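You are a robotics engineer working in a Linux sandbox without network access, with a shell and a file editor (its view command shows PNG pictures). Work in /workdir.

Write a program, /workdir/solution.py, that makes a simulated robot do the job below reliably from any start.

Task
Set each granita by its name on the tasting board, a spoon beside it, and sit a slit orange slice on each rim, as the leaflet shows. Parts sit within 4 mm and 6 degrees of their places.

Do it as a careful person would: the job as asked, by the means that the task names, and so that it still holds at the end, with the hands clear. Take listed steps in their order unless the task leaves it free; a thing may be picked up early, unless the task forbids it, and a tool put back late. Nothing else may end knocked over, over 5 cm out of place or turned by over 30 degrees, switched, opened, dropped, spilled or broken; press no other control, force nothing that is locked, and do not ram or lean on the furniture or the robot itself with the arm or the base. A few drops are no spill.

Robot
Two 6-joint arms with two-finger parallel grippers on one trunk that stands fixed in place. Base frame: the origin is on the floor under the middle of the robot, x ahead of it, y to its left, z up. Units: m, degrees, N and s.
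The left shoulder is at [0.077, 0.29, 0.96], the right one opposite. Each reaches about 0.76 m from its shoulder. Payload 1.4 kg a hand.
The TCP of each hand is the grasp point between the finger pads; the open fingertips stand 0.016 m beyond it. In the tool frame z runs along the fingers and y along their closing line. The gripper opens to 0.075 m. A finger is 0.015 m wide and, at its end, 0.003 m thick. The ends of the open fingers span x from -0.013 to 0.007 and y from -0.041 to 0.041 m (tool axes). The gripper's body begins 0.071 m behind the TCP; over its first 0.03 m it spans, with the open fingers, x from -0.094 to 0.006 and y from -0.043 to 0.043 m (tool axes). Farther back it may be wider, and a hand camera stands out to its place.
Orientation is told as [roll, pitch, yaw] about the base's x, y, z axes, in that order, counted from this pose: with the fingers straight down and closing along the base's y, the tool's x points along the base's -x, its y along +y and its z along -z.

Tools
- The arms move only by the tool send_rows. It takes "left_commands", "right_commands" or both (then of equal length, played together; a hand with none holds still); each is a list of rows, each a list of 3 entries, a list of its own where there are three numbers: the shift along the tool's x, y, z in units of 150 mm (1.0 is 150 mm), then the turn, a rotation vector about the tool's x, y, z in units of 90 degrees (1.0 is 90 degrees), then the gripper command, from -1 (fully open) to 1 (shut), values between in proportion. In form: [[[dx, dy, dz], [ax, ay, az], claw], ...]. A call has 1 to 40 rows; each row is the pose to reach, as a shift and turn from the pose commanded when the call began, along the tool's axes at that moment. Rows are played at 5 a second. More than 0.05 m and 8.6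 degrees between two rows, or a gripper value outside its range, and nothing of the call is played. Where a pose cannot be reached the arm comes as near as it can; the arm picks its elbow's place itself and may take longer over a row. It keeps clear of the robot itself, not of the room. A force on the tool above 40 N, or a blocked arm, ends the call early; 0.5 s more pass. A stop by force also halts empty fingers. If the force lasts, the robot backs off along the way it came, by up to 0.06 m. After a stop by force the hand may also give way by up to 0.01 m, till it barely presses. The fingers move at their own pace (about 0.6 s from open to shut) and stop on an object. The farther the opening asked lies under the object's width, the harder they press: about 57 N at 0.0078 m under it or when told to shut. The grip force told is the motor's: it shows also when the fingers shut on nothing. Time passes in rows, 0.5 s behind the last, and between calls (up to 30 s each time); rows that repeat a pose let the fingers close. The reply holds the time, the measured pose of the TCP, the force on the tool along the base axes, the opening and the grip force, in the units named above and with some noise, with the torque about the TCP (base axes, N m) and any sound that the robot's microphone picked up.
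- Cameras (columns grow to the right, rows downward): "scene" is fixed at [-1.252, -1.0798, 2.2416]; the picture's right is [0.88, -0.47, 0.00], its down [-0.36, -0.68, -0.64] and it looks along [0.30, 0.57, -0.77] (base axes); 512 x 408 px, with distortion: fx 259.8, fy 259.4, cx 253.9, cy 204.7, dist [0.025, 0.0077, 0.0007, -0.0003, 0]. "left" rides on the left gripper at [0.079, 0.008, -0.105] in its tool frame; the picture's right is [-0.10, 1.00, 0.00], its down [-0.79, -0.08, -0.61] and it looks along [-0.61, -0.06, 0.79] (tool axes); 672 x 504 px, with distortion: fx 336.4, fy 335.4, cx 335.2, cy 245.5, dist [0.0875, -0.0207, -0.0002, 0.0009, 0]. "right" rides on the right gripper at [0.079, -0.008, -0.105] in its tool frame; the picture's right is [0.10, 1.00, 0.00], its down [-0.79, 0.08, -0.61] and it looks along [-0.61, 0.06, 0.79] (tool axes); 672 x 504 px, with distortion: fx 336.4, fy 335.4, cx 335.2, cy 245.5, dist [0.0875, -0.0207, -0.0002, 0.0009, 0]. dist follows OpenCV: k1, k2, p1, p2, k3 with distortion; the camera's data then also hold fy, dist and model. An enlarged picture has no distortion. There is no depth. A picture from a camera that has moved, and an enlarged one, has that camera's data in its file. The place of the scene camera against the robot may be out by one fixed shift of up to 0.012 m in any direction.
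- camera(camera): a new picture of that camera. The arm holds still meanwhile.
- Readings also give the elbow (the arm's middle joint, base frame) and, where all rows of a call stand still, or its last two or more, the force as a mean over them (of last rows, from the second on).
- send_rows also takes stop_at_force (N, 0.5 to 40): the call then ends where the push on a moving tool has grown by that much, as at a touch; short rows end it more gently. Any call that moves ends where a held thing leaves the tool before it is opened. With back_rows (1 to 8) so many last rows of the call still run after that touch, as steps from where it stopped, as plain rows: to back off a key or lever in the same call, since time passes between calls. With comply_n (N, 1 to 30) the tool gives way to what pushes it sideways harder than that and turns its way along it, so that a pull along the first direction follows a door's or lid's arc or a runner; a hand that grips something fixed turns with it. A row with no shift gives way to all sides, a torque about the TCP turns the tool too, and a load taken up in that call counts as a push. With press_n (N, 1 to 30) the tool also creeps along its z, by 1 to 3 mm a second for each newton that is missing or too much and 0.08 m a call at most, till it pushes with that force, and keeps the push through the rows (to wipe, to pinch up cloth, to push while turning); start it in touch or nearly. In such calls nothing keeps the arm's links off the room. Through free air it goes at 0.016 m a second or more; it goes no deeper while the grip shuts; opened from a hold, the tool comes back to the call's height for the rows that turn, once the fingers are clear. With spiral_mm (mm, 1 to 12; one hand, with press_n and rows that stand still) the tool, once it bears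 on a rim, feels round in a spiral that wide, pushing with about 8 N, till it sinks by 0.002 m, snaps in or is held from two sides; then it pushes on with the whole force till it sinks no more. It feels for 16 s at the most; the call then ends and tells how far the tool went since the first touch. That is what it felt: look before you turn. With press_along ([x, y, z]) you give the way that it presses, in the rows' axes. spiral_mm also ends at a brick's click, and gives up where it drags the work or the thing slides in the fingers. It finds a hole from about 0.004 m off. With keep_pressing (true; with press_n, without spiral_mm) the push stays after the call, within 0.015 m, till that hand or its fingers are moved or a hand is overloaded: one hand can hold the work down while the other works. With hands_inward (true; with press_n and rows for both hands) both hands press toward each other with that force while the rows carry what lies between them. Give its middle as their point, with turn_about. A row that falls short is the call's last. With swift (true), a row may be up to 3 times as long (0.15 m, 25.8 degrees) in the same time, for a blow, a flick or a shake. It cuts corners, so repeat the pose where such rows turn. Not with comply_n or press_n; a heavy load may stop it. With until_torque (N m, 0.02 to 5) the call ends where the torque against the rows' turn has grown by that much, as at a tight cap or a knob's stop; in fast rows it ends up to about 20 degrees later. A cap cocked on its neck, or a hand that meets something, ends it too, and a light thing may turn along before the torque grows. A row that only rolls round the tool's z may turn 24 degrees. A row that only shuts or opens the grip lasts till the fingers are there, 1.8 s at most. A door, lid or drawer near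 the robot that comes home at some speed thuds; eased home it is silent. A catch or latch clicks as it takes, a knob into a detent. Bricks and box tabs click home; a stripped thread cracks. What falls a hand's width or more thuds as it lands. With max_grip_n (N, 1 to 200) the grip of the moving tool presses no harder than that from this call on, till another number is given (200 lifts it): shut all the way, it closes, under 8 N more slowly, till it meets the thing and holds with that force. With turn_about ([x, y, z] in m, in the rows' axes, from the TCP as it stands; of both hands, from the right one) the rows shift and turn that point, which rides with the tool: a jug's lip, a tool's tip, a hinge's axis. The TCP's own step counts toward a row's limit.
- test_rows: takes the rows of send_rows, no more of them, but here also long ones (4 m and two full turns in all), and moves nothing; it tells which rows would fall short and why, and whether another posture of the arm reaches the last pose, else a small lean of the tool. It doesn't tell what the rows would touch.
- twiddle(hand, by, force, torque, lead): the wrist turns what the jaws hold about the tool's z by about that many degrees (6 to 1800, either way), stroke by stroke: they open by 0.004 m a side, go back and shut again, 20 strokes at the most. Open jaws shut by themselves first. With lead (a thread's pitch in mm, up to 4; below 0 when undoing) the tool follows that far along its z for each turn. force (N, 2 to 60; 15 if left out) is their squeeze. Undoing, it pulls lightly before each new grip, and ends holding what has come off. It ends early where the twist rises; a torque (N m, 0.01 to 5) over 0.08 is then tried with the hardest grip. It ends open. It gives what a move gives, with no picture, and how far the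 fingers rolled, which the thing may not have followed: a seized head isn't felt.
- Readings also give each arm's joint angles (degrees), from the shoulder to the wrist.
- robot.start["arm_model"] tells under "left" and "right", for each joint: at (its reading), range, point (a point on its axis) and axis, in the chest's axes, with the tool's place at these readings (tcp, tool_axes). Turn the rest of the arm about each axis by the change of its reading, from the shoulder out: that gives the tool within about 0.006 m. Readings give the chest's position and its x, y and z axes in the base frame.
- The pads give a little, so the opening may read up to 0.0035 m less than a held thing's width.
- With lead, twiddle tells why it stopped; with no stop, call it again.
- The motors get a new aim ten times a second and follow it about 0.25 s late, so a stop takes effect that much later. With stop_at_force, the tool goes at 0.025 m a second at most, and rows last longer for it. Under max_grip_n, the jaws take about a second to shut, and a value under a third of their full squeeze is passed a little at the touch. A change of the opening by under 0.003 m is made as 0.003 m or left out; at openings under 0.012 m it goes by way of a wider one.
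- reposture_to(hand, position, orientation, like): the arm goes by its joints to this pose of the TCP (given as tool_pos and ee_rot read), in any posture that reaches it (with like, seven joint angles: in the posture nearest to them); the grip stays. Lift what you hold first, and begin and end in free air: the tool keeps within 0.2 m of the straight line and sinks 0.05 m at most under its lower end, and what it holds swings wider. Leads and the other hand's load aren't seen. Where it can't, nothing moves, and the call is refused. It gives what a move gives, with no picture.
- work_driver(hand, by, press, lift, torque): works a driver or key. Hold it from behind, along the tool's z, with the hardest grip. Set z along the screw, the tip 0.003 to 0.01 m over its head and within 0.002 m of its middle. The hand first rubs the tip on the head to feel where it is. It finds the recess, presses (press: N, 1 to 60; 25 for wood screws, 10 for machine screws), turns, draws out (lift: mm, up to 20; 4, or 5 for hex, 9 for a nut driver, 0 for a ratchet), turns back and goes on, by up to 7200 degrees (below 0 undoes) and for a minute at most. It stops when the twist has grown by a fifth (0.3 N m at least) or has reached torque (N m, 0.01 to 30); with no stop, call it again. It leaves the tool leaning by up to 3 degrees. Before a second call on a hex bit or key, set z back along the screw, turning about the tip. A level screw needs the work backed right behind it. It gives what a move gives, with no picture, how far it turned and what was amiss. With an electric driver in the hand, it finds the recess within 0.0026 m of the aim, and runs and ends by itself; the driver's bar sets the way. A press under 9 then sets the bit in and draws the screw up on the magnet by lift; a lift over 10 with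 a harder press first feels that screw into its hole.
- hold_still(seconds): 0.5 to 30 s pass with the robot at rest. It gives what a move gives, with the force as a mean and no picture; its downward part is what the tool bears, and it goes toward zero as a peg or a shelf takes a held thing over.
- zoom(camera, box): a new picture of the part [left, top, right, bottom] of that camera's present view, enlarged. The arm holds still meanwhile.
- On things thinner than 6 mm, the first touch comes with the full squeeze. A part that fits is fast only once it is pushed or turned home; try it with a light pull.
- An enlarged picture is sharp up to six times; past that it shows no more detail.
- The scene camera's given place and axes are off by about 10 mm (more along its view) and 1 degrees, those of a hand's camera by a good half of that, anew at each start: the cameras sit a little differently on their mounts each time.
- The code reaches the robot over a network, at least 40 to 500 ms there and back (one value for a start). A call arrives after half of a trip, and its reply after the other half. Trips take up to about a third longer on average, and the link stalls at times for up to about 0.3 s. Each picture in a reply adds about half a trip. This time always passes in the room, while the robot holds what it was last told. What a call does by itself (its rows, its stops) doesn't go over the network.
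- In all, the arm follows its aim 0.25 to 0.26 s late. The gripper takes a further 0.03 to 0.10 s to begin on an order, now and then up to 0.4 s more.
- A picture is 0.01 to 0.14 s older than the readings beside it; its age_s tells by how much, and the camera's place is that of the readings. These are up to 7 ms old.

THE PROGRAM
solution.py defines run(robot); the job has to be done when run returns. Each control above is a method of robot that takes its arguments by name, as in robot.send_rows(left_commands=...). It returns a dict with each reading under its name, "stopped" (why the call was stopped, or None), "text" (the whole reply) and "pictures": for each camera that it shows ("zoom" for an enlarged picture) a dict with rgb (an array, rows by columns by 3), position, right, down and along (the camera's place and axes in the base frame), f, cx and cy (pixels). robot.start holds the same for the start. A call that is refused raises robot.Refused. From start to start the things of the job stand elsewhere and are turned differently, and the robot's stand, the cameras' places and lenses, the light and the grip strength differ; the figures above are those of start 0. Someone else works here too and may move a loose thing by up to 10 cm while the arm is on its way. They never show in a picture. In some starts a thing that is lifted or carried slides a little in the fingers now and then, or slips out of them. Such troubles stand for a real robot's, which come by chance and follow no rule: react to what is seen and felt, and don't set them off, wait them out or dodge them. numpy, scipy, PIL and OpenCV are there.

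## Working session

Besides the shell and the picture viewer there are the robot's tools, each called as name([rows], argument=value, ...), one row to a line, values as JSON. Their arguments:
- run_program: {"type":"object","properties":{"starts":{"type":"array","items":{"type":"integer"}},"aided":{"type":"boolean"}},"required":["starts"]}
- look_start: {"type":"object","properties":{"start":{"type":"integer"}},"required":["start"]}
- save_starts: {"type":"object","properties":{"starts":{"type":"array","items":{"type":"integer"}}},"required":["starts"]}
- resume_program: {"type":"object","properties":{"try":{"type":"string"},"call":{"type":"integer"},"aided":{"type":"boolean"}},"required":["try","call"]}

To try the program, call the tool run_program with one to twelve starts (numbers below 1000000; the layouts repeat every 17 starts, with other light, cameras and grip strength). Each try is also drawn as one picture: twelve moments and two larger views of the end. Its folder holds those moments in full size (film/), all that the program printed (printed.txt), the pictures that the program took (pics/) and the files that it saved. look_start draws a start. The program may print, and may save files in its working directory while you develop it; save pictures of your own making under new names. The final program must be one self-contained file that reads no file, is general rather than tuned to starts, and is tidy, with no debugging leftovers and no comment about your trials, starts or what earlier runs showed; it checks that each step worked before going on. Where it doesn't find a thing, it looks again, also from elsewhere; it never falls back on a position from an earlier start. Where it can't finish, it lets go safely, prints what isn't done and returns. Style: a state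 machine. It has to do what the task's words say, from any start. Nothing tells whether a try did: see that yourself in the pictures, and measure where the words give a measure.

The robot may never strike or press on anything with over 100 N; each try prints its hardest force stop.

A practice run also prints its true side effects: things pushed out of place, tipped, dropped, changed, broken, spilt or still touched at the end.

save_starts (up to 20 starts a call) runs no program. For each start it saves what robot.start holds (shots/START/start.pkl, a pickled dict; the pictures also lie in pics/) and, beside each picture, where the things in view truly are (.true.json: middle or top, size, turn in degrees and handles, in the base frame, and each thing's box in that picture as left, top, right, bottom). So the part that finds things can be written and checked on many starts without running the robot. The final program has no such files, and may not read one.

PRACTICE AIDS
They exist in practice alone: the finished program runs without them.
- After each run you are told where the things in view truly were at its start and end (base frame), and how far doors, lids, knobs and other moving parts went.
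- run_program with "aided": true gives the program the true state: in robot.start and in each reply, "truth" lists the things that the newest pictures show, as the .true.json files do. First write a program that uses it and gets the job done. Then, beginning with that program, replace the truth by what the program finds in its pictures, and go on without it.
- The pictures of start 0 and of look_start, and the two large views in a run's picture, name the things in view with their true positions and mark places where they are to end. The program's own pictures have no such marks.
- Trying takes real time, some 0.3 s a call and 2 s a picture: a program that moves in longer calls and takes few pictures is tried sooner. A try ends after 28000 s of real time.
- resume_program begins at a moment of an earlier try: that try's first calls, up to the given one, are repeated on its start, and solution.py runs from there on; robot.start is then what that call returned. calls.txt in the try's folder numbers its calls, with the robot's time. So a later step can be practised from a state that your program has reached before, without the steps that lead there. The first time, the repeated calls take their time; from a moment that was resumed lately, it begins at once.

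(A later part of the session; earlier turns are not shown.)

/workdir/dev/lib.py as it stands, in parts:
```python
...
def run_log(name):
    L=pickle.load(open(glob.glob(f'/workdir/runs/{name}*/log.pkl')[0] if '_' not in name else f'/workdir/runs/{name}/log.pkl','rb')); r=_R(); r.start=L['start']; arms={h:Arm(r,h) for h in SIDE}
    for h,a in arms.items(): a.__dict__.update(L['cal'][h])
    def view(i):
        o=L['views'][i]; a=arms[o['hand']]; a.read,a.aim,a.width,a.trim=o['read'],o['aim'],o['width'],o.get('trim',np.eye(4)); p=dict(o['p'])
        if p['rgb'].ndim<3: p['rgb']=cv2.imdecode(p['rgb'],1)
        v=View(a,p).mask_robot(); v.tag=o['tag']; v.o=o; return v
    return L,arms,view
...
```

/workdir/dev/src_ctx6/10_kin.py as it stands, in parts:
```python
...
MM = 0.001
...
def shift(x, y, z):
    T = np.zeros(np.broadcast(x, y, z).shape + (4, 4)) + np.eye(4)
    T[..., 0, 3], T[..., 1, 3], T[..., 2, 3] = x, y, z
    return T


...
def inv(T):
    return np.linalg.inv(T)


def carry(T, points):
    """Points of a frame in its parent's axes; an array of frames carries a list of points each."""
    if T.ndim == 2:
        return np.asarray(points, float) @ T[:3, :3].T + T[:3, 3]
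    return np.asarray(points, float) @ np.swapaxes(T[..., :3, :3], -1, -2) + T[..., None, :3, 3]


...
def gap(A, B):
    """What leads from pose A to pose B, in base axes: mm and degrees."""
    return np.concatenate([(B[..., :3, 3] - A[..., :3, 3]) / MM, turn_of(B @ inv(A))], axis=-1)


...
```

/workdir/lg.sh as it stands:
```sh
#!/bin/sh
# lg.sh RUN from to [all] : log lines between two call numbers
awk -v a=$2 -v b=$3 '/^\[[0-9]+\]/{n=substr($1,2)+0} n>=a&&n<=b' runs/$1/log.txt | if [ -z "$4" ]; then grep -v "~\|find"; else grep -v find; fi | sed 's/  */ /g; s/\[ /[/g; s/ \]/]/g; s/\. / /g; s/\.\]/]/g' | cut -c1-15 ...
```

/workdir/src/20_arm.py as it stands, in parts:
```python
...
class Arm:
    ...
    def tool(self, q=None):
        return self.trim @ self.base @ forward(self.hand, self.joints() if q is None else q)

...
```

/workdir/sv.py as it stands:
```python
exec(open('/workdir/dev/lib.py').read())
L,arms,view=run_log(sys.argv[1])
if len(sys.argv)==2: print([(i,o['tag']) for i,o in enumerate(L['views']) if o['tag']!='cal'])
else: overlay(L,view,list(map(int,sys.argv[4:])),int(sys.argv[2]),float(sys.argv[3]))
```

```bash
cd /workdir && ./lg.sh 017_start51 97 240 all
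```

```text
[101] pick spoon the passion fruit spoon left
 ~ reach_for [-2.3 0.7 -3.1] > [0.8 -0 1] [0.1 -0.4 0.2] 1
 reach_for spoon [42] m0.84 s0.97 [-1.2 -1 0.8 0.1 -0 -0.1] [65.9 -170.4 2.6] yaw83.6 tilt1.6 | true [65 -169 0] y84 t2
 ~ reach_for [-2.2 2.4 -7.5] > [-0.6 0.1 -1.2] [0 0.1 0.1] 1
 ~ reach_for [-1.6 0.8 -3] > [0.1 -0.5 0.4] [0.2 -0.2 0.2] 4
 grip w3.9 f24.6
[116] lift spoon
 ~ lift [1 0.1 -2.7] > [1 0.1 -2.7] [0.1 0.1 0.1] 0
 look_in_hand spoon [43] m0.91 s0.42 [0.5 0.3 1 0.9 0 -0.5] [65.3 -167.2 19.8] yaw83.4 tilt0.9 | true [66 -164 17] y84 t3
 look_in_hand spoon [43] m0.92 s0.42 [1.3 0.3 0.8 1.9 -0.1 -0.4] [65.4 -166.5 19.6] yaw83.4 tilt1.4 | true [66 -164 17] y84 t3
[118] transfer spoon
[119] put spoon
 ~ put [-0.3 -1.2 1.9] > [-0.3 -1.2 1.9] [0.1 -0.1 -0.2] 0
 look_in_hand spoon [44] m0.91 s0.35 [0.2 -0.2 -0.3 0.1 0.7 -0.2] [-140.5 0.4 16.6] yaw89.6 tilt0.5 | true [-141 3 16] y90 t2
 look_in_hand spoon [44] m0.93 s0.35 [1.5 -0.4 -0.7 -1.7 0.4 -0.2] [-140.4 1.7 16.3] yaw89.6 tilt1.6 | true [-141 3 16] y90 t2
 put board [44] m0.90 s0.39 [0.5 0.4 -1.5 0 0.2 0.1] 
 ~ lay [0.7 -1.3 1.6] > [-0.6 -0.1 -0.1] [0.2 0.2 0.2] 1
 ~ let_go [0.8 -0.5 -0.7] > [0.8 -0.5 -0.7] [-0.2 -0.3 0] 0
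[127] check spoon
 close_ups board [45] m0.90 s0.27 [0.1 1.2 0.5 0.2 0 0] 
 close_ups board [47] m0.89 s0.56 [-0.5 0.1 -0.5 0.1 0.1 -0] 
 inspect spoon [46, 48] m0.84 s1.00 [5.5 -0 -0.2 -0.6 -0.6 0.7] [-142 5.5 1.2] yaw90.7 tilt0.9 | true [-142 5 0] y91 t2
 ==> the passion fruit spoon not done
[135] choose spoon
 close_ups board [49] m0.86 s0.26 [-0.2 0.8 -0.3 0.3 0 0] 
 close_ups board [51] m0.88 s0.57 [-0.9 0.7 -0.9 0.1 0.1 0] 
 inspect spoon [50, 52] m0.84 s1.00 [0.1 0.1 -0.1 0.1 0 -0] [-142.1 5.6 1] yaw90.7 tilt0.8 | true [-142 5 0] y91 t2
[143] pick spoon the passion fruit spoon left
 ~ reach_for [0.7 -1.3 1.1] > [0.8 -0.4 1] [0 -0.3 0.1] 1
 reach_for spoon [53] m0.83 s0.93 [-1.1 -0.8 -0.2 0 -0.1 -0] [-141.3 4.6 0.8] yaw90.7 tilt0.8 | true [-142 5 0] y91 t2
 ~ reach_for [-1.5 1.4 -2.6] > [-1.1 0.9 -1.5] [0.4 0.2 0.2] 4
 ~ reach_for [-0.3 0.4 -0.9] > [-0.3 0.4 -0.9] [0.1 0.1 0] 0
 grip w3.9 f24.1
[156] lift spoon
 ~ lift [-2.8 1.7 -10.8] > [-1.7 0.9 -4.9] [-0.1 0.2 -0.1] 3
 look_in_hand spoon [54] m0.87 s0.40 [0.3 0.3 0.3 1 0.2 -0.2] [-144.4 5.7 16.8] yaw90.5 tilt0.7 | true [-142 7 15] y91 t2
 look_in_hand spoon [54] m0.91 s0.39 [2.7 0.3 -0.1 2 0.2 -0.1] [-144.3 8.1 16.5] yaw90.6 tilt1.6 | true [-142 7 15] y91 t2
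[161] transfer spoon
[162] put spoon
 ~ put [-1.3 0.2 -3] > [0.3 0.2 1.5] [-0.1 0.2 0.1] 1
 look_in_hand spoon [55] m0.90 s0.33 [0.3 -0.1 -0.1 0.1 0.6 -0.1] [-142 0.8 16.7] yaw90.0 tilt0.8 | true [-141 4 16] y91 t1
 look_in_hand spoon [55] m0.93 s0.33 [1.8 -0.4 -0.4 -1.9 0.1 -0.1] [-141.9 2.3 16.4] yaw90.0 tilt2.0 | true [-141 4 16] y91 t1
 put board [55] m0.89 s0.39 [-0.7 0.6 -1.4 -0 0.2 0.2] 
 ~ lay [0.3 -1.8 2.6] > [0.1 0.5 -0.5] [0.5 -0.1 0.4] 3
 ~ let_go [0.7 0.9 -2.3] > [1.3 -1.4 1.8] [-0.5 0.1 -0.4] 2
[175] check spoon
 close_ups board [56] m0.90 s0.26 [0.1 0.9 0.4 0.2 0 -0] 
 close_ups board [58] m0.89 s0.56 [-0.5 0.2 -0.5 0.1 0.1 -0] 
 inspect spoon [57, 59] m0.85 s1.00 [5.8 1.5 -0.3 -0.8 -0.7 0.6] [-143.5 5.7 1.1] yaw90.6 tilt1.0 | true [-143 5 0] y91 t2
 ==> the passion fruit spoon not done
[183] choose spoon
 close_ups board [60] m0.87 s0.27 [-0.1 0.8 -0.6 0.2 0.1 0] 
 close_ups board [62] m0.88 s0.56 [-0.8 0.6 -0.5 0.1 0.1 -0] 
 inspect spoon [61, 63] m0.85 s1.00 [0.1 0 -0 0 0.1 -0] [-143.5 5.8 1.1] yaw90.6 tilt1.0 | true [-143 5 0] y91 t2
[191] pick spoon the passion fruit spoon left
 ~ reach_for [1.1 -1 2.3] > [1.6 -0.4 1.9] [0.1 -0.4 0.2] 3
 reach_for spoon [64] m0.84 s0.92 [-1 -0.5 -0.4 0 -0.1 -0] [-143 4.8 0.7] yaw90.6 tilt1.0 | true [-143 5 0] y91 t2
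 ~ reach_for [-0.9 0.7 -2.1] > [-0.9 0.7 -2.1] [0 0 0.1] 0
 ~ reach_for [-2.3 0.4 -0.8] > [-0.6 -0.4 -0.6] [0.1 -0 0.1] 3
 grip w3.9 f23.3
[205] lift spoon
 ~ lift [-5.7 3.7 -12.9] > [-0.8 -0.3 -0.5] [-0 0.2 -0.1] 1
 look_in_hand spoon [65] m0.85 s0.39 [0.5 0.3 0.7 0.7 0.2 -0.1] [-143.8 6.4 21.4] yaw90.6 tilt0.3 | true [-143 10 19] y91 t1
 look_in_hand spoon [65] m0.90 s0.39 [2.7 0.6 0.1 3.9 0.7 0.2] [-143.9 8.6 20.8] yaw90.9 tilt3.2 | true [-143 10 19] y91 t1
[208] transfer spoon
[209] put spoon
 ~ put [1.8 0.2 1.6] > [-0.3 0.3 -0.8] [-0.2 0.1 -0.3] 1
 look_in_hand spoon [66] m0.85 s0.33 [0.1 -0.1 -0.1 0.3 0.2 -0.1] [-142.6 0.1 14.6] yaw89.7 tilt0.3 | true [-141 4 13] y90 t1
 look_in_hand spoon [66] m0.86 s0.33 [2.2 -0.3 -0.7 -1.1 0.3 -0.2] [-142.4 2.2 14.1] yaw89.6 tilt1.4 | true [-141 4 13] y90 t1
 put board [66] m0.89 s0.40 [-0.9 1 -0.8 0 0.1 0.2] 
 ~ lay [-1.4 -1.6 -0.8] > [-0.2 -0.6 1.1] [0.3 -0.2 0.2] 6
 ~ let_go [0.1 0.4 -2] > [0.1 0.4 -2] [-0.1 -0.2 0.1] 0
[223] check spoon
 close_ups board [67] m0.90 s0.27 [-0 1.3 0.6 0.2 0 0] 
 close_ups board [69] m0.89 s0.55 [-0.5 0.3 -0.2 0.1 0.1 -0.1] 
 inspect spoon [68, 70] m0.84 s1.00 [5.6 1.5 -0.4 -0.7 -0.7 0.4] [-143.6 5.5 1] yaw90.4 tilt1.0 | true [-143 5 0] y91 t2
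 ==> the passion fruit spoon not done
[231] choose spoon
 inspect spoon [71, 72] m0.86 s1.00 [-1.3 0.3 0.2 0.5 -0.2 0.1] [102.7 -174.4 1.4] yaw83.5 tilt1.1 | true [105 -173 0] y84 t2
[237] pick spoon the mint spoon right
 ~ reach_for [-1.2 -1.3 -1.8] > [-1.1 0.9 -1.2] [0.2 0.3 0.2] 1
 reach_for spoon [73] m0.83 s0.90 [-1.2 0.6 -0.1 0 0 0.1] [102 -175.5 1.2] yaw83.7 tilt1.0 | true [105 -173 0] y84 t2
 ~ reach_for [-0.4 0.4 -1.3] > [-0.4 0.4 -1.3] [0 0.1 0.1] 0
 ~ reach_for [0.1 0.2 -0.5] > [0.1 0.2 -0.5] [-0.1 0 0] 0
 grip w4.2 f24.7
```

```bash
cd /workdir && python3 sv.py 017_start51 2 1 64 65 66 68 && cat src/60_locate.py
```

```text
# ---------------------------------------------------------------- finding things

MIDDLE = {"spoon": 0.005, "glass": 0.06, "slice": 0.0, "rail": 0.015, "rest": 0.01, "board": 0.0}   # height of a thing's middle
# How far a thing may be from where it is expected, in its own axes (mm, degrees).
AT_REST = {"spoon": [4, 4, 3, 4, 4, 3], "glass": [4, 4, 2.5, 2.5, 2.5, 0.01], "slice": [3, 3, 4, 8, 8, 3],
           "rail": [4, 4, 1, 0.3, 0.3, 3], "rest": [4, 4, 1, 0.3, 0.3, 3]}
FLAVOURS = {"passion fruit": (198, 172, 75), "raspberry": (150, 52, 65), "mint": (115, 165, 100), "coffee": (90, 62, 47)}


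class Thing:
    def __init__(self, kind, pose, flavour=None):
        self.kind, self.pose, self.flavour = kind, pose, flavour

    def middle(self, pose=None):
        return carry(self.pose if pose is None else pose, MIDDLE[self.kind] * UP)


def locate(shape, guess, views, spread, wobble=0.15, **search):
    """Refine a thing's pose from several pictures; spread is in its own axes, in mm and degrees."""
    eyes = {view: (k, inv(view.camera())) for k, view in enumerate(views)}

    def place(x, view):
        k, eye = eyes[view]
        return twist([0, 0, 0, x[6 + 2 * k], x[7 + 2 * k], 0]) @ eye @ guess @ twist(x)

    fit = snap(shape, place, views, np.r_[spread, np.full(2 * len(views), wobble if views[1:] else 1e-3)], **search)
    return guess @ twist(fit.x), fit


def locate_at_rest(thing, views, wobble=0.15):
    """Fit a thing that nothing holds. A slice that is nearly upright hangs plumb."""
    guess, spread = thing.pose, np.array(AT_REST[thing.kind], float)
    if thing.kind == "slice" and guess[2, 1] > 0.96:
        guess, spread[3] = guess @ rx(np.degrees(np.arctan2(guess[2, 2], guess[2, 1]))), 0.1
    return locate(EDGES[thing.kind], guess, views, spread, wobble)


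def witnesses(views, point, count=4):
    """The nearest views that show a point and most of what is round it, from well above."""
    near = point + circle(25, 0, 8)[:, 0]
    lines = {view: view.camera()[:3, 3] - point for view in views if view.at(near)[1].mean() > 0.7}
    ranked = sorted(lines, key=lambda view: np.linalg.norm(lines[view]))
    return [view for view in ranked if np.linalg.norm(lines[view]) < 0.62 and unit(lines[view])[2] > 0.35][:count]


def grain(rgb):
    """The direction of a picture's edges as doubled angles, in vectors that are longer the clearer the edge is."""
    dx, dy = (cv2.Sobel(np.sqrt(rgb + 5), -1, *axes) / 8 for axes in ((1, 0), (0, 1)))
    field = np.dstack([np.sum(dy * dy - dx * dx, axis=2), np.sum(-2 * dx * dy, axis=2)])
    return cv2.GaussianBlur(field / (np.sum(dx * dx + dy * dy, axis=2, keepdims=True) + 0.05), (0, 0), 0.8)


def pattern(lines):
    """The grain that strokes would give, weighted so that no one direction outvotes the others."""
    angle = np.radians(bearing(lines[:, 1] - lines[:, 0]))
    weight = np.sum(np.cos(angle - angle[:, None]) ** 12, axis=1) ** -0.8
    return np.c_[np.cos(2 * angle), np.sin(2 * angle)] * (weight / weight.sum())[:, None]


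def evidence(kind, pose, views):
    """How well the pictures' grain follows a thing's outline, where 0 is chance and 1 is perfect."""
    total = 0.0
    for view in views:
        T = inv(view.camera()) @ pose
        rays = carry(T, np.vstack([lines for _, lines in EDGES[kind](inv(T)[:3, 3])]))
        uv = lens(view.picture, rays)
        total += np.sum((sample(view.grain, uv[:, 0]) * pattern(uv))[view.shows(rays[:, 0])])
    return total / (len(views) + 0.3)


def warmth(rgb):
    """0 for the grey of steel or china, up to 1 for the colour of wood."""
    return np.float32(np.interp(orangeness(rgb), [0.06, 0.28], [0, 1]))


def sightings(view, search):
    """(score, pose) wherever the edges in a picture run along an outline that stands at some level."""
    x, y = view.camera()[:2, 3:] + [-0.45, 0.45]
    grid = floor_grid(x, y, search.level + search.outline[..., 2].mean(), search.step)
    cells = np.argwhere(view.at(grid[::10, ::10])[1]) * 10
    if len(cells) < 20:
        return []
    grid = grid[cells[:, 0].min():cells[:, 0].max() + 10, cells[:, 1].min():cells[:, 1].max() + 10]
    rgb, shown = view.at(grid)
    field, warm, scores = grain(rgb) * shown[..., None], cv2.blur(warmth(rgb), (9, 9)), []
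    for yaw in search.yaws:
        turned = carry(rz(yaw), search.outline)
        spots = np.round(turned[:, 0, 1::-1] / search.step).astype(int)
        size = np.abs(spots).max(axis=0)
        kernel = np.zeros((*(2 * size + 1), 2), np.float32)
        np.add.at(kernel, tuple((spots + size).T), pattern(turned))
        scores.append(sum(cv2.filter2D(field[..., k], -1, kernel[..., k], borderType=cv2.BORDER_CONSTANT) for k in (0, 1)))
        for spot in search.grey:
            scores[-1] -= 0.25 * np.roll(warm, -(carry(rz(yaw), spot)[1::-1] / search.step).astype(int), (0, 1))
    best, which = np.max(scores, axis=0), np.argmax(scores, axis=0)
    return [(best[cell], shift(*grid[cell][:2], search.level) @ rz(search.yaws[which[cell]]))
            for cell in summits(best, 8, 0.2)[:10]]


def flavour_at(pose, views):
    """The flavour whose colour a glass's heap has, or None."""
    heap = carry(pose, np.vstack([circle(r, z, 12)[:, 0] for r, z in ((5, 98), (9, 94), (12, 88))]))
    seen = np.vstack([rgb[shown] for rgb, shown in (view.at(heap) for view in views)] + [[(1, 1, 1)]])
    angles = {name: np.linalg.norm(unit(np.median(seen, axis=0)) - unit(rgb)) for name, rgb in FLAVOURS.items()}
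    return min(angles, key=angles.get) if min(angles.values()) < 0.16 else None


# Spread tells how far off a sighting may be, in mm and degrees; grey lists spots that have no colour.
Search = collections.namedtuple("Search", "outline level yaws step spread grey")
SEARCH = {
    "spoon": Search(spoon_edges(UP)[0][1], TABLE + 0.009, range(0, 360, 4), 0.0015, [4, 4, 7, 4, 6, 3], [(0.04, 0, 0.003)]),
    "glass": Search(circle(RIM_RADIUS, RIM_HEIGHT - 1, 100), TABLE + 0.005, [0], 0.0015, [5, 5, 8, 2, 2, 0.01], []),
    "rail": Search(rectangle(75, 22, 4), TABLE, range(0, 180, 3), 0.002, [3, 3, 1.5, 0.3, 0.3, 2], [(0, 0, 0.004)]),
    "rest": Search(rectangle(85, 53, 6), TABLE, range(0, 180, 3), 0.004, [4, 4, 1.5, 0.3, 0.3, 2], [(0, 0, 0.005)]),
}


def discover(kind, views, solids, centre, radius):
    """(evidence, thing) for the things of a kind that are seen in a circle, outside the solids; the surest first."""
    search, found, tried = SEARCH[kind], [], []
    for score, guess in sorted((s for view in views for s in sightings(view, search)), key=lambda s: -s[0]):
        middle = Thing(kind, guess).middle()
        if (len(tried) > 28 or np.linalg.norm(middle - centre) > radius or distance(middle, solids) < -8
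                or any(np.abs(gap(guess, T)).max() < 4.5 for T in tried)):
            continue
        tried.append(guess)
        near = witnesses(views, middle)
        for turn in (0, 180) if kind == "rest" else (0,):
            pose, fit = locate(EDGES[kind], guess @ rz(turn), near, search.spread, 0.25)
            if fit.seen > 0.4 and np.abs(fit.x[:6] / search.spread).max() < 5:
                warm = sum(warmth(view.at(carry(pose, spot))[0]) for view in near for spot in search.grey) / len(near)
                found.append(((evidence(kind, pose, near) + fit.match) / 2 - 0.25 * warm,
                              Thing(kind, pose, flavour_at(pose, near) if kind == "glass" else None)))
    return distinct(found, 0.015)


def distinct(found, apart):
    kept = []
    for match, thing in sorted(found, key=lambda find: -find[0]):
        if all(np.linalg.norm(thing.middle() - other.middle()) > apart for _, other in kept):
            kept.append((match, thing))
    return kept


def peel_likeness(rgb):
    """How far small patches stand out in orange from what is round them, up to 1."""
    redness = (rgb[..., 0] - rgb[..., 1]) / (rgb[..., 0] + rgb[..., 1] + 12)
    tint = np.float32(np.maximum(orangeness(rgb) + redness, 0.12))
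    tint -= cv2.morphologyEx(cv2.blur(tint, (5, 5)), cv2.MORPH_OPEN, np.ones((41, 41)))
    return np.float32(np.interp(tint, [0.08, 0.4], [0, 1]) * np.interp(yellowness(rgb), [0, 0.08], [0, 1]))


def disc_scores(poses, views):
    """How much more orange some slice-sized discs are within than round about, up to 1."""
    within = carry(poses, np.vstack([circle(14, 0, 16)[:, 0], circle(8, 0, 8)[:, 0]]))
    ring = carry(poses, circle(SLICE_RADIUS, 0, 16)[:, 0])
    scores = np.zeros(len(poses))
    for view in views:
        sight = view.camera()[:3, 3] - poses[:, None, :3, 3]
        outward = unit(np.cross(np.roll(ring, -1, axis=1) - np.roll(ring, 1, axis=1), sight))
        outward *= np.sign(np.sum(poses[:, None, :3, 2] * sight, axis=2, keepdims=True))
        scores += view.at(within, view.peel)[0].mean(axis=1) - view.at(ring + 0.004 * outward, view.peel)[0].mean(axis=1)
    return scores / max(1, len(views))


def orient_slice(centre, views):
    """The likeliest pose of a slice near a point."""
    tilt, yaw = combinations((20, 45, 70, 90), range(0, 360, 10))
    turns = np.concatenate([np.eye(4)[None], rz(yaw) @ rx(tilt)])
    poses = (move(centre + np.transpose(combinations(*[(-3 * MM, 0, 3 * MM)] * 3)))[:, None] @ turns).reshape(-1, 4, 4)
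    pose = poses[np.argmax(disc_scores(poses, views))]
    if abs(pose[2, 2]) > 0.5:
        turned = pose @ rz(np.arange(0, 360, 6))
        slit = carry(turned, strokes([(0, -5, 0), (0, -14, 0)], 1)[:, 0])
        pose = turned[np.argmin(sum(view.at(slit, view.peel)[0].mean(axis=1) for view in views))]
    return pose


def weigh_slice(guess, views):
    pose, fit = locate_at_rest(Thing("slice", guess), views, 0.25)
    return min(fit.match, disc_scores(pose[None], views)[0] + 0.2), Thing("slice", pose)


def slices_on(support, views):
    """(match, thing) for the slices that hang on a rail's blade or a glass's rim."""
    near = witnesses(views, support.middle())
    poses = support.pose @ (on_rail(np.arange(-70, 71)) if support.kind == "rail" else rz(np.arange(-180, 180, 1.5)) @ ON_RIM)
    return distinct([weigh_slice(poses[cell], near) for cell in summits(disc_scores(poses, near), 8, 0.2)], 0.012)


def discover_slices(views, solids, step=0.004):
    """(match, thing) for the slices, found where the orange patches of several pictures meet in space."""
    levels = TABLE + np.array([2, 10, 19, 31, 45, 80, 97]) * MM
    grid = np.array([floor_grid((-0.1, 0.95), (-0.85, 0.85), level, step) for level in levels])
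    orange, seen = 0.0, 0.0
    for view in views:
        value, shown = view.at(grid, cv2.dilate(view.peel, np.ones((5, 5))))
        orange, seen = orange + value * shown, seen + shown
    score = orange / (seen + 0.7)
    score[score > 0.1] *= distance(grid[score > 0.1], solids) > -3
    found = []
    for cell in summits(ndimage.gaussian_filter(score, (0, 0.8, 0.8)), 4, 0.3)[:24]:
        near = witnesses(views, grid[cell])
        if near[1:]:
            found.append(weigh_slice(orient_slice(grid[cell], near), near))
    return distinct(found, 0.012)


def read_names(board, views):
    """The flavour printed before each recess, told by the lettering's size, or None if it is unclear.

    PASSION FRUIT takes two lines; the others are as wide as they are long.
    """
    sizes = []
    for k in range(4):
        plate = board @ recess_pose(k) @ shift(0, -0.061, HOLLOW * MM)
        grid = carry(plate, floor_grid((-0.039, 0.039), (-0.02, 0.02), 0, 0.0005))
        tones = [rgb.sum(axis=2) for rgb, shown in (view.at(grid) for view in witnesses(views, plate[:3, 3], 9)) if shown.all()]
        if len(tones) < 2:
            return None
        tone = np.median([tone / (ndimage.grey_closing(tone, 15) + 1) for tone in tones], axis=0)
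        rows, columns = np.nonzero(tone < (1 + np.percentile(tone, 3)) / 2)
        sizes.append([np.ptp(np.percentile(spots, (3, 97))) for spots in (rows, columns)])
    heights, widths = np.transpose(sizes)
    order = np.argsort(np.where(heights == heights.max(), np.inf, widths))
    if heights.max() < 1.25 * np.sort(heights)[-2] or np.diff(widths[order[:3]]).min() < 4:
        return None
    return [sorted(FLAVOURS, key=len)[rank] for rank in np.argsort(order)]
```

View /workdir/m.png

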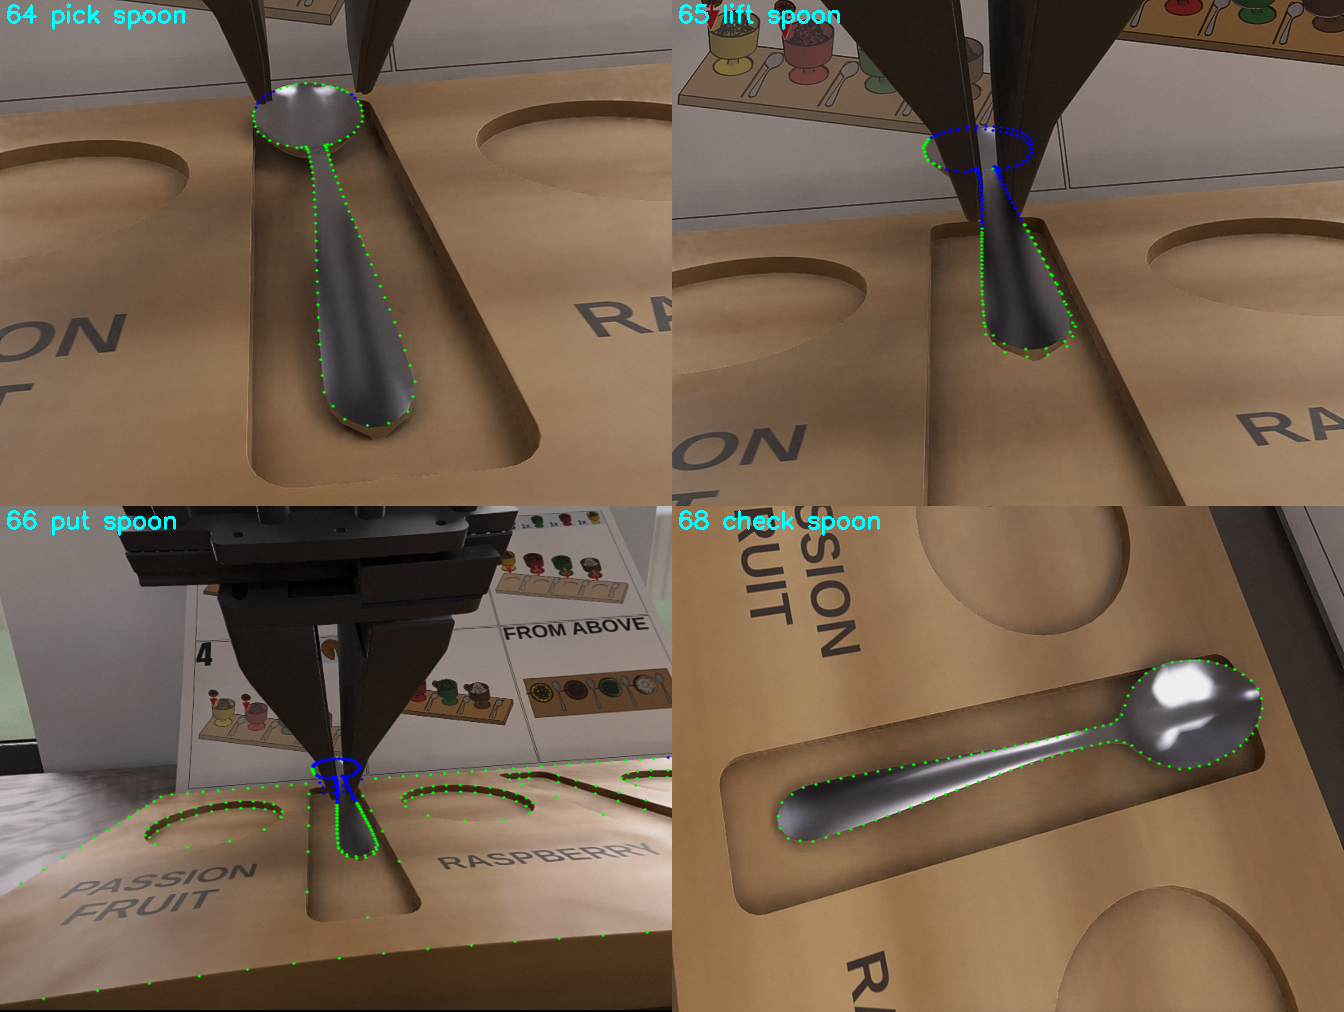

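```bash
cd /workdir && cat > dev/sp.py <<'E'
exec(open('/workdir/dev/lib.py').read())
np.set_printoptions(precision=1)
kind=sys.argv[2]
for d in sorted(glob.glob(f'/workdir/runs/{sys.argv[1]}_*')):
    L,arms,view=run_log(os.path.basename(d)); B=L['board']; F=L['fits']; M=L['moves']; V=L['views']
    for i,f in enumerate(F):
        if f['who']=='reach_for' and f['kind']==kind and V[f['views'][0]]['tag'].startswith('pick'):
            c=V[f['views'][0]]['call']; a=arms[V[f['views'][0]]['hand']]; a.trim=np.eye(4)
            k=next((k for k,m in enumerate(M) if m['call']>c and not m['tag'].startswith('pick')),None)
            if k is None or not M[k]['tag'].startswith('lift'): continue
            T0,T1=a.tool(M[k-1]['after']),a.tool(M[k]['before']); P=f['guess']; R=P[:3,:3]
            an=gap(np.eye(4),inv(P)@f['pose'])[:3]
            g=[x for x in F[i+1:i+12]]; 
            ih=[gap(np.eye(4),inv(x['guess'])@x['pose']) for x in g if x['who']=='look_in_hand']
            pb=[x for x in g if x['who']=='put']; ck=[x for x in g if x['who']=='inspect']
            if not ih or not ck: continue
            E=ck[0]['guess']
            print(d[-2:],c,a.hand[0],'t%2.0f'%np.degrees(np.arccos(-T0[2,2])),'at%3.0f'%((inv(P)@T0@shift(0,0,.014))[0,3]/MM),'anch',an,'gripmove',gap(T0,T1)[:3]@R,'wide',ih[1][[0,2,4]],'board',gap(E,pb[0]['pose']@inv(pb[0]['guess'])@E)[:3]@E[:3,:3] if pb else '','res',gap(E,ck[0]['pose'])[:3]@E[:3,:3])
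E
python3 dev/sp.py 017 spoon | sed 's/  */ /g; s/\[ /[/g; s/\. /.0 /g'
```

```text
51 107 l t43 at 6 anch [-1.2 -1.0 0.8] gripmove [-0.3 -0.3 0.0 ] wide [1.3 0.8 -0.1] board [-0.0 -0.5 -1.0 ] res [5.5 -0.0 -0.2]
51 148 l t43 at 5 anch [-1.1 -0.8 -0.2] gripmove [0.9 0.7 0.3] wide [2.7 -0.1 0.2] board [0.1 0.7 -1.0 ] res [5.8 1.5 -0.3]
51 198 l t43 at 5 anch [-1.0 -0.5 -0.4] gripmove [0.3 0.2 0.3] wide [2.7 0.1 0.7] board [0.6 0.9 -0.4] res [5.6 1.5 -0.4]
51 242 r t37 at -4 anch [-1.2 0.6 -0.1] gripmove [0.2 -1.2 -0.0 ] wide [-0.7 0.4 0.3] board [0.0 0.4 0.7] res [-0.7 0.8 -0.4]
51 278 l t43 at 5 anch [-0.9 -0.4 0.3] gripmove [-0.0 -0.4 0.7] wide [3.1 -0.6 1.4] board [0.5 0.5 -0.4] res [6.7 0.0 -0.4]
51 325 l t43 at 5 anch [-0.9 -0.4 0.3] gripmove [0.2 0.4 -0.3] wide [2.8 -0.2 0.2] board [0.2 0.1 -0.8] res [6.4 -4.4 -0.3]
51 363 l t43 at 6 anch [-0.7 -0.1 0.5] gripmove [2.5 -1.8 4.0 ] wide [-0.9 -1.3 0.2] board [-0.3 -0.8 -0.5] res [-0.1 -1.1 -0.3]
51 409 r t38 at -3 anch [-1.0 0.4 0.1] gripmove [-0.1 -0.6 -0.2] wide [-0.5 0.3 0.2] board [-0.3 0.0 -0.0 ] res [-1.0 -0.5 -0.4]
51 446 r t37 at -3 anch [-1.0 0.1 -0.0 ] gripmove [-0.2 0.9 -0.0 ] wide [-0.6 0.1 0.2] board [-0.6 0.0 -0.1] res [1.1 -1.2 -0.5]
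52 97 l t50 at-16 anch [-0.5 0.0 -0.9] gripmove [0.4 -0.7 -0.1] wide [-1.2 -0.2 0.2] board [-0.5 -0.2 -1.0 ] res [2.4 2.0 -0.3]
52 135 r t37 at -3 anch [-0.8 2.4 1.1] gripmove [-0.6 -0.1 -0.0 ] wide [-0.6 0.1 0.3] board [-0.6 2.3 0.9] res [0.1 1.6 -0.5]
52 173 r t 1 at -7 anch [0.1 -0.8 0.3] gripmove [-0.4 -0.3 -0.1] wide [0.4 -0.2 0.0 ] board [0.2 1.3 -0.4] res [-1.0 -0.2 -0.7]
52 206 r t 1 at -8 anch [-0.9 -0.3 0.5] gripmove [-0.2 -0.2 -0.2] wide [1.2 -0.3 -0.2] board [-0.3 0.3 -0.4] res [0.0 0.2 -0.5]
52 238 r t14 at -2 anch [-0.4 -0.4 -0.0 ] gripmove [-0.1 -0.1 -0.1] wide [0.2 0.4 0.5] board [-1.5 -0.2 -0.3] res [-0.5 0.6 -0.0 ]
53 141 r t37 at -4 anch [-0.9 0.4 0.3] gripmove [1.2 0.7 0.6] wide [-1.2 -0.1 -0.3] board [0.1 1.0 -0.2] res [-1.5 1.4 -0.3]
53 179 r t26 at 5 anch [-1.6 -0.6 -0.3] gripmove [0.1 0.7 0.3] wide [-0.5 -0.4 2.0 ] board [-0.5 0.4 0.0 ] res [1.8 1.0 -0.4]
53 214 r t37 at -4 anch [-1.4 0.7 0.1] gripmove [-0.2 -0.1 -0.1] wide [-0.8 0.7 0.3] board [-0.9 -0.5 -0.6] res [0.6 -0.1 -0.3]
54 109 r t49 at -5 anch [-1.3 0.4 -0.4] gripmove [-0.1 0.2 -0.1] wide [-1.0 -0.0 0.2] board [0.6 -0.4 0.3] res [-0.5 -1.5 -0.2]
54 146 r t43 at -4 anch [-0.9 -0.8 -0.2] gripmove [-0.3 -0.3 -0.2] wide [-0.6 -0.2 0.2] board [0.5 -1.0 0.4] res [0.8 -2.7 -0.5]
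54 182 r t43 at -4 anch [-1.5 -1.1 -0.9] gripmove [-0.1 0.1 0.0 ] wide [-2.0 0.4 0.3] board [0.4 0.6 0.4] res [0.9 -0.0 -0.7]
54 222 r t19 at -1 anch [0.4 0.6 1.0 ] gripmove [0.9 1.2 -0.0 ] wide [-0.8 1.5 -0.1] board [-0.9 0.1 -0.8] res [-1.4 0.3 -0.1]
54 257 l t50 at -6 anch [-1.9 -0.1 0.3] gripmove [-0.1 -0.5 0.1] wide [-0.5 -0.7 0.4] board [-0.8 -0.0 0.3] res [0.6 -0.2 -0.2]
55 104 r t37 at -3 anch [0.1 -0.9 0.0 ] gripmove [-0.0 -0.1 0.1] wide [-0.7 -0.3 -0.1] board [-0.6 -0.1 0.1] res [-1.0 -0.8 -0.3]
55 143 r t43 at -5 anch [-0.8 -0.4 -0.3] gripmove [-0.2 -0.5 0.2] wide [-1.1 -0.4 0.3] board [-0.4 0.4 -0.4] res [2.2 2.0 -0.5]
55 184 l t43 at 5 anch [-0.9 -0.8 0.9] gripmove [-0.3 -0.3 -0.3] wide [2.0 1.0 0.2] board [0.4 0.6 0.7] res [5.4 -1.0 -0.4]
55 225 l t43 at 6 anch [-0.5 -1.0 1.0 ] gripmove [1.2 0.5 0.3] wide [1.0 0.6 0.5] board [-0.3 -1.3 1.1] res [0.3 -1.8 -0.2]
55 270 r t43 at -3 anch [-0.5 0.2 -0.8] gripmove [-0.0 -0.0 -0.2] wide [-1.0 1.0 0.1] board [0.1 -0.2 0.4] res [-0.7 -3.7 -0.8]
55 315 r t43 at -4 anch [-0.4 -0.0 -0.6] gripmove [0.2 -0.8 -0.2] wide [-1.4 0.7 0.1] board [-0.2 -0.8 -1.0 ] res [0.5 0.2 -0.5]
55 363 r t37 at -3 anch [-0.5 -0.2 0.1] gripmove [0.1 -0.6 -0.3] wide [-0.3 0.6 -0.4] board [-0.3 -0.4 0.1] res [1.4 -0.5 -0.5]
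56 99 r t37 at -5 anch [-1.9 0.0 -0.0 ] gripmove [0.0 -0.5 -0.0 ] wide [-0.3 0.4 0.4] board [0.2 0.9 -0.0 ] res [1.8 1.6 -0.2]
56 137 r t30 at-15 anch [-0.6 -0.3 -0.7] gripmove [-0.1 0.3 -0.2] wide [-0.3 0.5 0.2] board [2.0 1.9 1.7] res [-2.9 -1.7 -0.3]
56 189 r t37 at -5 anch [-1.6 0.1 -0.7] gripmove [1.4 0.2 0.8] wide [-1.2 -0.2 0.5] board [0.2 -0.4 -0.0 ] res [0.3 0.5 -0.3]
56 228 r t37 at-14 anch [0.8 1.5 2.4] gripmove [-0.5 -0.2 -0.4] wide [-0.6 -1.1 0.2] board [2.1 0.6 1.6] res [0.5 -1.1 -0.3]
56 278 r t37 at -5 anch [-1.0 0.1 0.2] gripmove [0.2 0.3 0.0 ] wide [-0.9 -0.6 0.5] board [-0.1 -0.9 -0.0 ] res [3.0 0.1 -0.5]
56 315 r t37 at -2 anch [-0.2 -0.5 1.8] gripmove [-0.1 1.3 0.2] wide [-0.5 -1.2 0.3] board [0.0 -0.4 -0.2] res [1.3 -0.2 -0.3]
57 99 l t37 at -5 anch [-1.1 0.4 -0.1] gripmove [0.3 0.8 -0.4] wide [0.3 2.6 -2.3] board [-0.1 0.0 -0.7] res [-0.1 -0.8 -0.3]
57 155 r t43 at -4 anch [-0.7 -1.4 -0.3] gripmove [0.4 0.0 0.5] wide [-0.8 -0.8 0.5] board [-0.3 1.1 0.3] res [0.7 -0.1 -0.2]
57 193 r t37 at -4 anch [-0.9 0.1 -0.2] gripmove [0.1 -0.5 0.1] wide [-0.4 -0.2 1.1] board [-0.1 -0.1 -0.5] res [1.8 0.1 -0.3]
57 230 r t27 at 8 anch [-0.7 -0.3 0.1] gripmove [0.1 -0.4 1.5] wide [2.7 -0.1 0.9] board [-0.1 0.2 -0.0 ] res [0.4 0.6 -0.3]
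58 99 l t37 at -5 anch [-1.7 -1.0 -0.7] gripmove [0.3 0.5 0.1] wide [-0.4 2.2 -1.4] board [0.7 0.2 -0.5] res [0.4 0.6 -0.3]
58 134 r t37 at -3 anch [-0.3 -1.7 0.4] gripmove [0.2 -0.4 -0.2] wide [-0.3 -0.0 0.4] board [-0.3 0.6 0.1] res [1.4 1.7 -0.4]
58 176 r t37 at -4 anch [-0.3 -1.2 0.2] gripmove [0.1 -0.3 -0.1] wide [-0.3 0.8 -0.5] board [0.1 0.9 0.4] res [0.8 1.8 -0.6]
58 247 r t43 at -4 anch [-0.9 -0.2 0.5] gripmove [-0.6 0.7 -0.1] wide [-0.4 0.1 0.2] board [0.2 0.2 0.1] res [0.2 -1.1 -0.2]
59 99 r t37 at -3 anch [-0.8 0.4 -0.2] gripmove [-0.2 0.3 -0.3] wide [-0.5 0.6 0.1] board [-0.3 -0.7 -0.7] res [1.0 -1.3 -0.2]
59 137 l t44 at 5 anch [-1.5 -0.1 -0.4] gripmove [1.4 -1.4 2.3] wide [2.0 -1.6 -0.1] board [-0.5 0.6 -0.9] res [2.3 -0.5 -0.3]
59 187 r t43 at -5 anch [-0.9 -0.4 -0.9] gripmove [-1.8 1.1 -1.0 ] wide [-0.5 1.6 0.6] board [-0.9 0.3 -0.7] res [1.6 1.2 -0.2]
59 223 r t37 at -4 anch [-0.9 -1.1 -0.8] gripmove [-0.2 0.3 -0.3] wide [0.4 2.3 -1.4] board [-0.5 -0.4 -0.1] res [1.2 0.2 -0.4]
60 115 r t37 at -6 anch [-2.3 0.5 -0.1] gripmove [-0.2 -1.1 -0.0 ] wide [-1.0 0.4 0.4] board [-1.2 -0.9 -0.6] res [0.9 -0.1 -0.3]
60 154 r t11 at -7 anch [1.7 -0.3 -0.1] gripmove [0.8 1.9 0.2] wide [-1.5 0.3 -0.7] board [-0.6 0.2 -1.6] res [2.3 -2.2 7.3]
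60 201 r t37 at -3 anch [0.8 1.6 0.6] gripmove [0.5 0.6 -0.4] wide [-1.4 1.5 0.1] board [-0.3 -0.0 -0.3] res [-1.1 1.2 -0.2]
60 280 l t39 at -5 anch [-1.3 0.4 0.7] gripmove [-0.4 0.6 -0.2] wide [-1.4 -0.2 0.1] board [1.4 1.5 1.3] res [-0.6 0.8 -0.4]
60 324 r t37 at-16 anch [-1.4 0.0 -0.5] gripmove [-0.0 -1.0 0.2] wide [-0.8 0.5 0.2] board [-0.7 1.7 0.4] res [4.6 3.0 -0.5]
60 422 r t37 at-15 anch [-0.8 1.5 0.6] gripmove [-0.1 0.2 -0.2] wide [-0.4 6.2 -6.0 ] board [0.0 1.1 0.4] res [1.8 2.5 -0.2]
61 102 l t55 at -7 anch [-1.9 -0.8 -0.4] gripmove [-0.7 -0.2 -0.7] wide [0.1 1.0 -0.1] board [2.1 -1.3 2.6] res [1.9 2.6 -0.1]
61 243 r t49 at 9 anch [-0.5 -1.9 -0.8] gripmove [-1.4 -0.3 -1.2] wide [3.0 4.4 -0.7] board [0.8 -2.8 1.8] res [4.8 -3.3 -0.2]
61 294 r t40 at -2 anch [0.5 3.2 1.2] gripmove [0.2 -0.8 -0.4] wide [0.7 2.7 6.2] board [2.3 -2.4 2.8] res [4.3 0.9 -0.4]
61 345 r t50 at 6 anch [-0.5 -2.4 2.5] gripmove [-0.2 -0.8 -0.1] wide [2.4 0.3 -0.1] board [1.9 -2.8 4.0 ] res [4.9 -1.1 -0.3]
61 394 r t49 at -4 anch [-0.0 -3.2 3.3] gripmove [0.7 -0.5 0.7] wide [0.3 -1.3 -0.2] board [1.2 -3.3 2.6] res [-0.1 -2.5 -0.1]
61 454 r t37 at -4 anch [-0.6 -4.6 2.0 ] gripmove [1.4 -1.2 0.7] wide [0.2 0.1 0.7] board [1.3 -2.9 1.9] res [-0.9 0.7 -0.3]
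61 503 l t53 at -6 anch [-1.2 0.7 0.4] gripmove [0.9 0.2 0.6] wide [-0.6 -1.7 0.4] board [0.3 -2.7 -0.0 ] res [-0.8 -0.8 -0.2]
61 558 l t43 at -6 anch [-1.4 -0.4 0.4] gripmove [0.2 0.1 0.2] wide [0.7 0.9 -1.6] board [0.4 -1.7 -0.1] res [2.8 0.1 -0.3]
62 102 r t43 at -4 anch [-0.7 -1.1 -0.0 ] gripmove [0.0 -0.3 -0.1] wide [-0.6 0.4 0.3] board [0.7 1.1 0.5] res [-0.1 1.0 -0.3]
62 145 r t50 at-29 anch [-1.3 -0.5 -0.6] gripmove [-0.1 0.1 -0.1] wide [-1.4 0.6 0.1] board [0.8 0.8 0.8] res [-0.8 -1.5 -0.4]
62 193 r t37 at -3 anch [-0.9 -0.7 -0.7] gripmove [-0.2 0.1 -0.1] wide [-0.9 0.6 0.5] board [0.3 0.0 0.4] res [0.6 0.8 -0.5]
62 234 r t38 at-14 anch [0.2 1.5 0.3] gripmove [-0.1 -0.8 -0.3] wide [-6.6 -2.4 -6.0 ] board [-1.2 -2.0 -0.5] res [-1.5 1.4 -0.5]
62 274 l t50 at 7 anch [-0.7 0.0 0.9] gripmove [-0.5 0.1 -0.4] wide [0.2 -0.1 -0.2] board [0.0 1.1 -0.1] res [2.0 0.0 -0.1]
```

```bash
cd /workdir && cat > dev/mv.py <<'E'
exec(open('/workdir/dev/lib.py').read())
np.set_printoptions(precision=1)
L,arms,view=run_log(sys.argv[1]); B=L['board']
for m in L['moves']:
    if int(sys.argv[2])<=m['call']<=int(sys.argv[3]):
        a=arms[m['hand']]; T=a.tool(m['after'])
        print(m['call'],m['tag'][:4],m['n'],'q',m['after'],'lag',m['aim']-m['read'],'sag',m['sag'],'tip',carry(inv(B)@T,[0,0,.014])/MM,'miss',gap(a.tool(m['goal']),T)[:3])
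E
python3 dev/mv.py 017_start51 192 222 | sed 's/  */ /g; s/\[ /[/g; s/\. /.0 /g'; grep -n "JOINT_LOW\b.*=" src/10_kin.py; sed -n '/^def strain/,/^def /p' src/70_space.py
```

```text
193 pick 15 q [-27.7 69.4 44.8 26.9 18.2 21.9] lag [-0.4 1.6 -0.4 -1.7 1.1 0.9] sag [0.1 -0.2 0.3 -0.2 -0.0 0.0 ] tip [-144.0 12.9 20.3] miss [-0.2 -0.7 -1.2]
194 pick 1 q [-27.8 69.5 44.8 26.6 18.2 22.4] lag [-0.2 0.9 1.8 -1.8 0.6 0.6] sag [0.1 -0.2 0.3 -0.3 -0.0 0.0 ] tip [-142.8 13.6 20.2] miss [1.1 -1.0 2.3]
195 pick 2 q [-27.8 69.5 45.7 26.4 18.2 22.3] lag [-0.2 1.0 0.7 -1.0 0.6 -0.7] sag [0.1 -0.2 -0.1 -0.3 -0.0 0.0 ] tip [-144.3 9.9 14.2] miss [-2.2 0.5 -3.6]
196 pick 2 q [-27.8 69.5 43.9 26.3 18.6 22.3] lag [-0.3 1.1 0.3 -1.0 1.0 -0.3] sag [0.1 -0.2 0.4 -0.3 -0.1 0.0 ] tip [-141.2 18.1 26.9] miss [5.5 -2.5 8.9]
197 pick 2 q [-27.8 69.6 44.9 26.3 18.6 22.4] lag [-0.2 0.9 1.4 -1.1 0.5 0.7] sag [0.1 -0.2 0.6 -0.3 -0.1 0.1] tip [-143.5 14.2 19.9] miss [1.5 -0.5 1.8]
199 pick 4 q [-27.9 69.6 47.4 24.2 18.4 22.5] lag [-0.4 2.0 0.6 -1.2 -1.2 0.6] sag [0.1 -0.2 0.3 -0.1 -0.1 0.0 ] tip [-143.9 10.5 7.4] miss [-1.0 0.7 -2.1]
200 pick 3 q [-28.0 70.4 47.1 24.1 18.4 22.5] lag [-0.2 2.0 -0.5 -1.9 -1.2 -0.7] sag [0.1 -0.2 0.2 -0.3 -0.1 0.0 ] tip [-143.5 9.1 0.6] miss [-2.3 0.4 -0.8]
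201 pick 2 q [-28.0 70.4 46.9 24.0 18.8 22.5] lag [-0.2 1.1 -0.0 -2.2 0.8 -0.3] sag [0.1 -0.2 0.2 -0.3 -0.2 0.0 ] tip [-144.2 10.2 1.8] miss [-0.8 0.9 -0.0 ]
202 pick 2 q [-28.0 70.5 46.8 23.1 18.8 22.5] lag [-0.3 1.0 1.3 -1.6 0.5 0.8] sag [0.1 -0.2 0.5 -0.3 -0.2 0.0 ] tip [-142.2 13.9 4.1] miss [2.3 -1.1 2.4]
203 pick 2 q [-28.0 70.5 47.2 23.4 18.5 22.5] lag [-0.2 1.1 0.5 1.6 -1.1 0.4] sag [0.1 -0.2 0.5 -0.0 -0.2 0.0 ] tip [-142.7 10.9 0.9] miss [-0.1 -0.4 -1.2]
206 lift 6 q [-27.9 69.7 46.2 27.0 18.7 22.5] lag [-0.3 -3.2 -0.6 0.8 -0.8 0.4] sag [0.1 -0.5 0.3 -0.3 -0.2 0.0 ] tip [-146.6 5.6 8.2] miss [-5.3 3.4 -12.9]
207 lift 2 q [-28.0 68.7 46.1 26.4 18.5 22.5] lag [-0.2 -2.9 -0.1 -1.9 -1.0 0.4] sag [0.1 -0.5 0.3 -0.4 -0.1 0.0 ] tip [-142.7 10.3 20.8] miss [-0.6 -0.5 -0.6]
209 tran 4 q [-28.3 67.3 48.8 25.1 18.3 22.4] lag [-0.4 -3.0 1.3 -1.8 -1.2 -0.7] sag [0.1 -0.6 0.4 -0.4 -0.1 0.0 ] tip [-140.9 5.5 20.9] miss [0.9 -0.3 0.4]
210 put 3 q [-28.1 67.8 49.1 24.1 18.1 22.2] lag [0.5 1.8 1.0 -1.3 -1.2 -0.5] sag [0.0 -0.5 0.3 -0.1 -0.2 0.1] tip [-141.9 7.4 16.6] miss [1.7 0.2 1.6]
211 put 2 q [-28.0 67.8 49.4 24.2 17.6 22.2] lag [0.3 0.9 0.4 1.4 -1.0 -0.3] sag [0.0 -0.5 0.3 0.0 -0.1 0.1] tip [-142.1 5.2 14.1] miss [-0.2 0.3 -1.2]
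213 put 4 q [-28.2 68.3 50.5 22.3 17.7 22.3] lag [-0.4 1.9 0.6 -1.1 1.2 0.9] sag [0.1 -0.4 0.1 0.2 0.1 0.2] tip [-141.2 4.6 4.8] miss [-1.4 -1.5 -0.8]
214 put 2 q [-28.2 68.7 50.4 22.3 18.4 22.6] lag [-0.2 0.6 0.6 -1.4 1.2 0.7] sag [0.1 -0.4 0.1 0.2 0.1 0.1] tip [-142.3 4.2 1.8] miss [-1.7 -0.5 -3.7]
215 put 2 q [-28.2 68.5 50.5 22.4 18.8 22.6] lag [-0.3 -3.0 0.5 -0.8 1.2 0.4] sag [0.1 -0.5 0.1 0.2 0.1 0.1] tip [-143.9 5.0 3.4] miss [-0.7 1.1 -2.5]
216 put 2 q [-28.2 68.5 50.0 22.4 18.9 22.5] lag [-0.2 -2.0 -0.5 -0.6 -1.2 -0.6] sag [0.1 -0.5 0.2 0.2 -0.1 0.0 ] tip [-142.9 7.1 6.5] miss [1.0 0.1 1.2]
217 put 2 q [-28.2 68.5 49.8 23.2 18.6 22.5] lag [-0.2 -2.0 -0.0 0.8 -1.1 -0.3] sag [0.1 -0.5 0.2 -0.2 -0.0 0.0 ] tip [-142.9 4.9 6.1] miss [-1.0 0.2 0.3]
218 put 2 q [-28.2 68.4 49.8 23.3 18.6 22.5] lag [-0.2 -1.9 -0.3 -1.7 -0.7 -0.8] sag [0.1 -0.5 0.2 -0.2 -0.0 -0.1] tip [-143.1 5.0 6.5] miss [-0.7 0.5 -0.0 ]
219 put 2 q [-28.3 68.5 49.9 22.8 18.6 22.5] lag [-0.2 -2.0 1.1 -1.9 -0.6 -0.9] sag [0.1 -0.5 0.3 -0.5 -0.0 -0.1] tip [-142.2 5.8 6.7] miss [-0.1 -0.5 1.0 ]
220 put 3 q [-28.2 68.6 51.0 21.7 18.6 22.5] lag [0.6 2.1 0.4 -1.5 -1.6 -0.5] sag [0.1 -0.5 0.3 -0.5 -0.0 -0.1] tip [-143.3 4.8 0.9] miss [-1.2 0.4 -0.2]
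222 put 4 q [-28.0 67.8 51.2 22.0 18.5 22.4] lag [0.3 -2.7 -1.2 1.7 -0.7 -0.5] sag [0.1 -0.3 -0.1 0.0 -0.0 -0.1] tip [-144.8 5.7 7.0 ] miss [0.1 0.4 -2.0 ]
109:JOINT_LOW = np.array([-140, -88, 20, -88, -88, -118.0])
def strain(arm, q):
    """How awkward postures are: near the joints' ends, nearly stretched or with the wrist twisted."""
    spare = arm.spare(q)
    cost = np.sum(np.maximum(0, 1 - spare / [15, 15, 25, 14, 18, 14]) ** 2 * [3, 3, 8, 3, 3, 3], axis=-1)
    cost += np.sum((q[..., 4:] / 150) ** 2, axis=-1)
    return np.where(spare.min(axis=-1) > 1.5, cost + 3 * np.maximum(0, 4 - spare.min(axis=-1)), np.inf)


def stations(arm, q, level=False):
```

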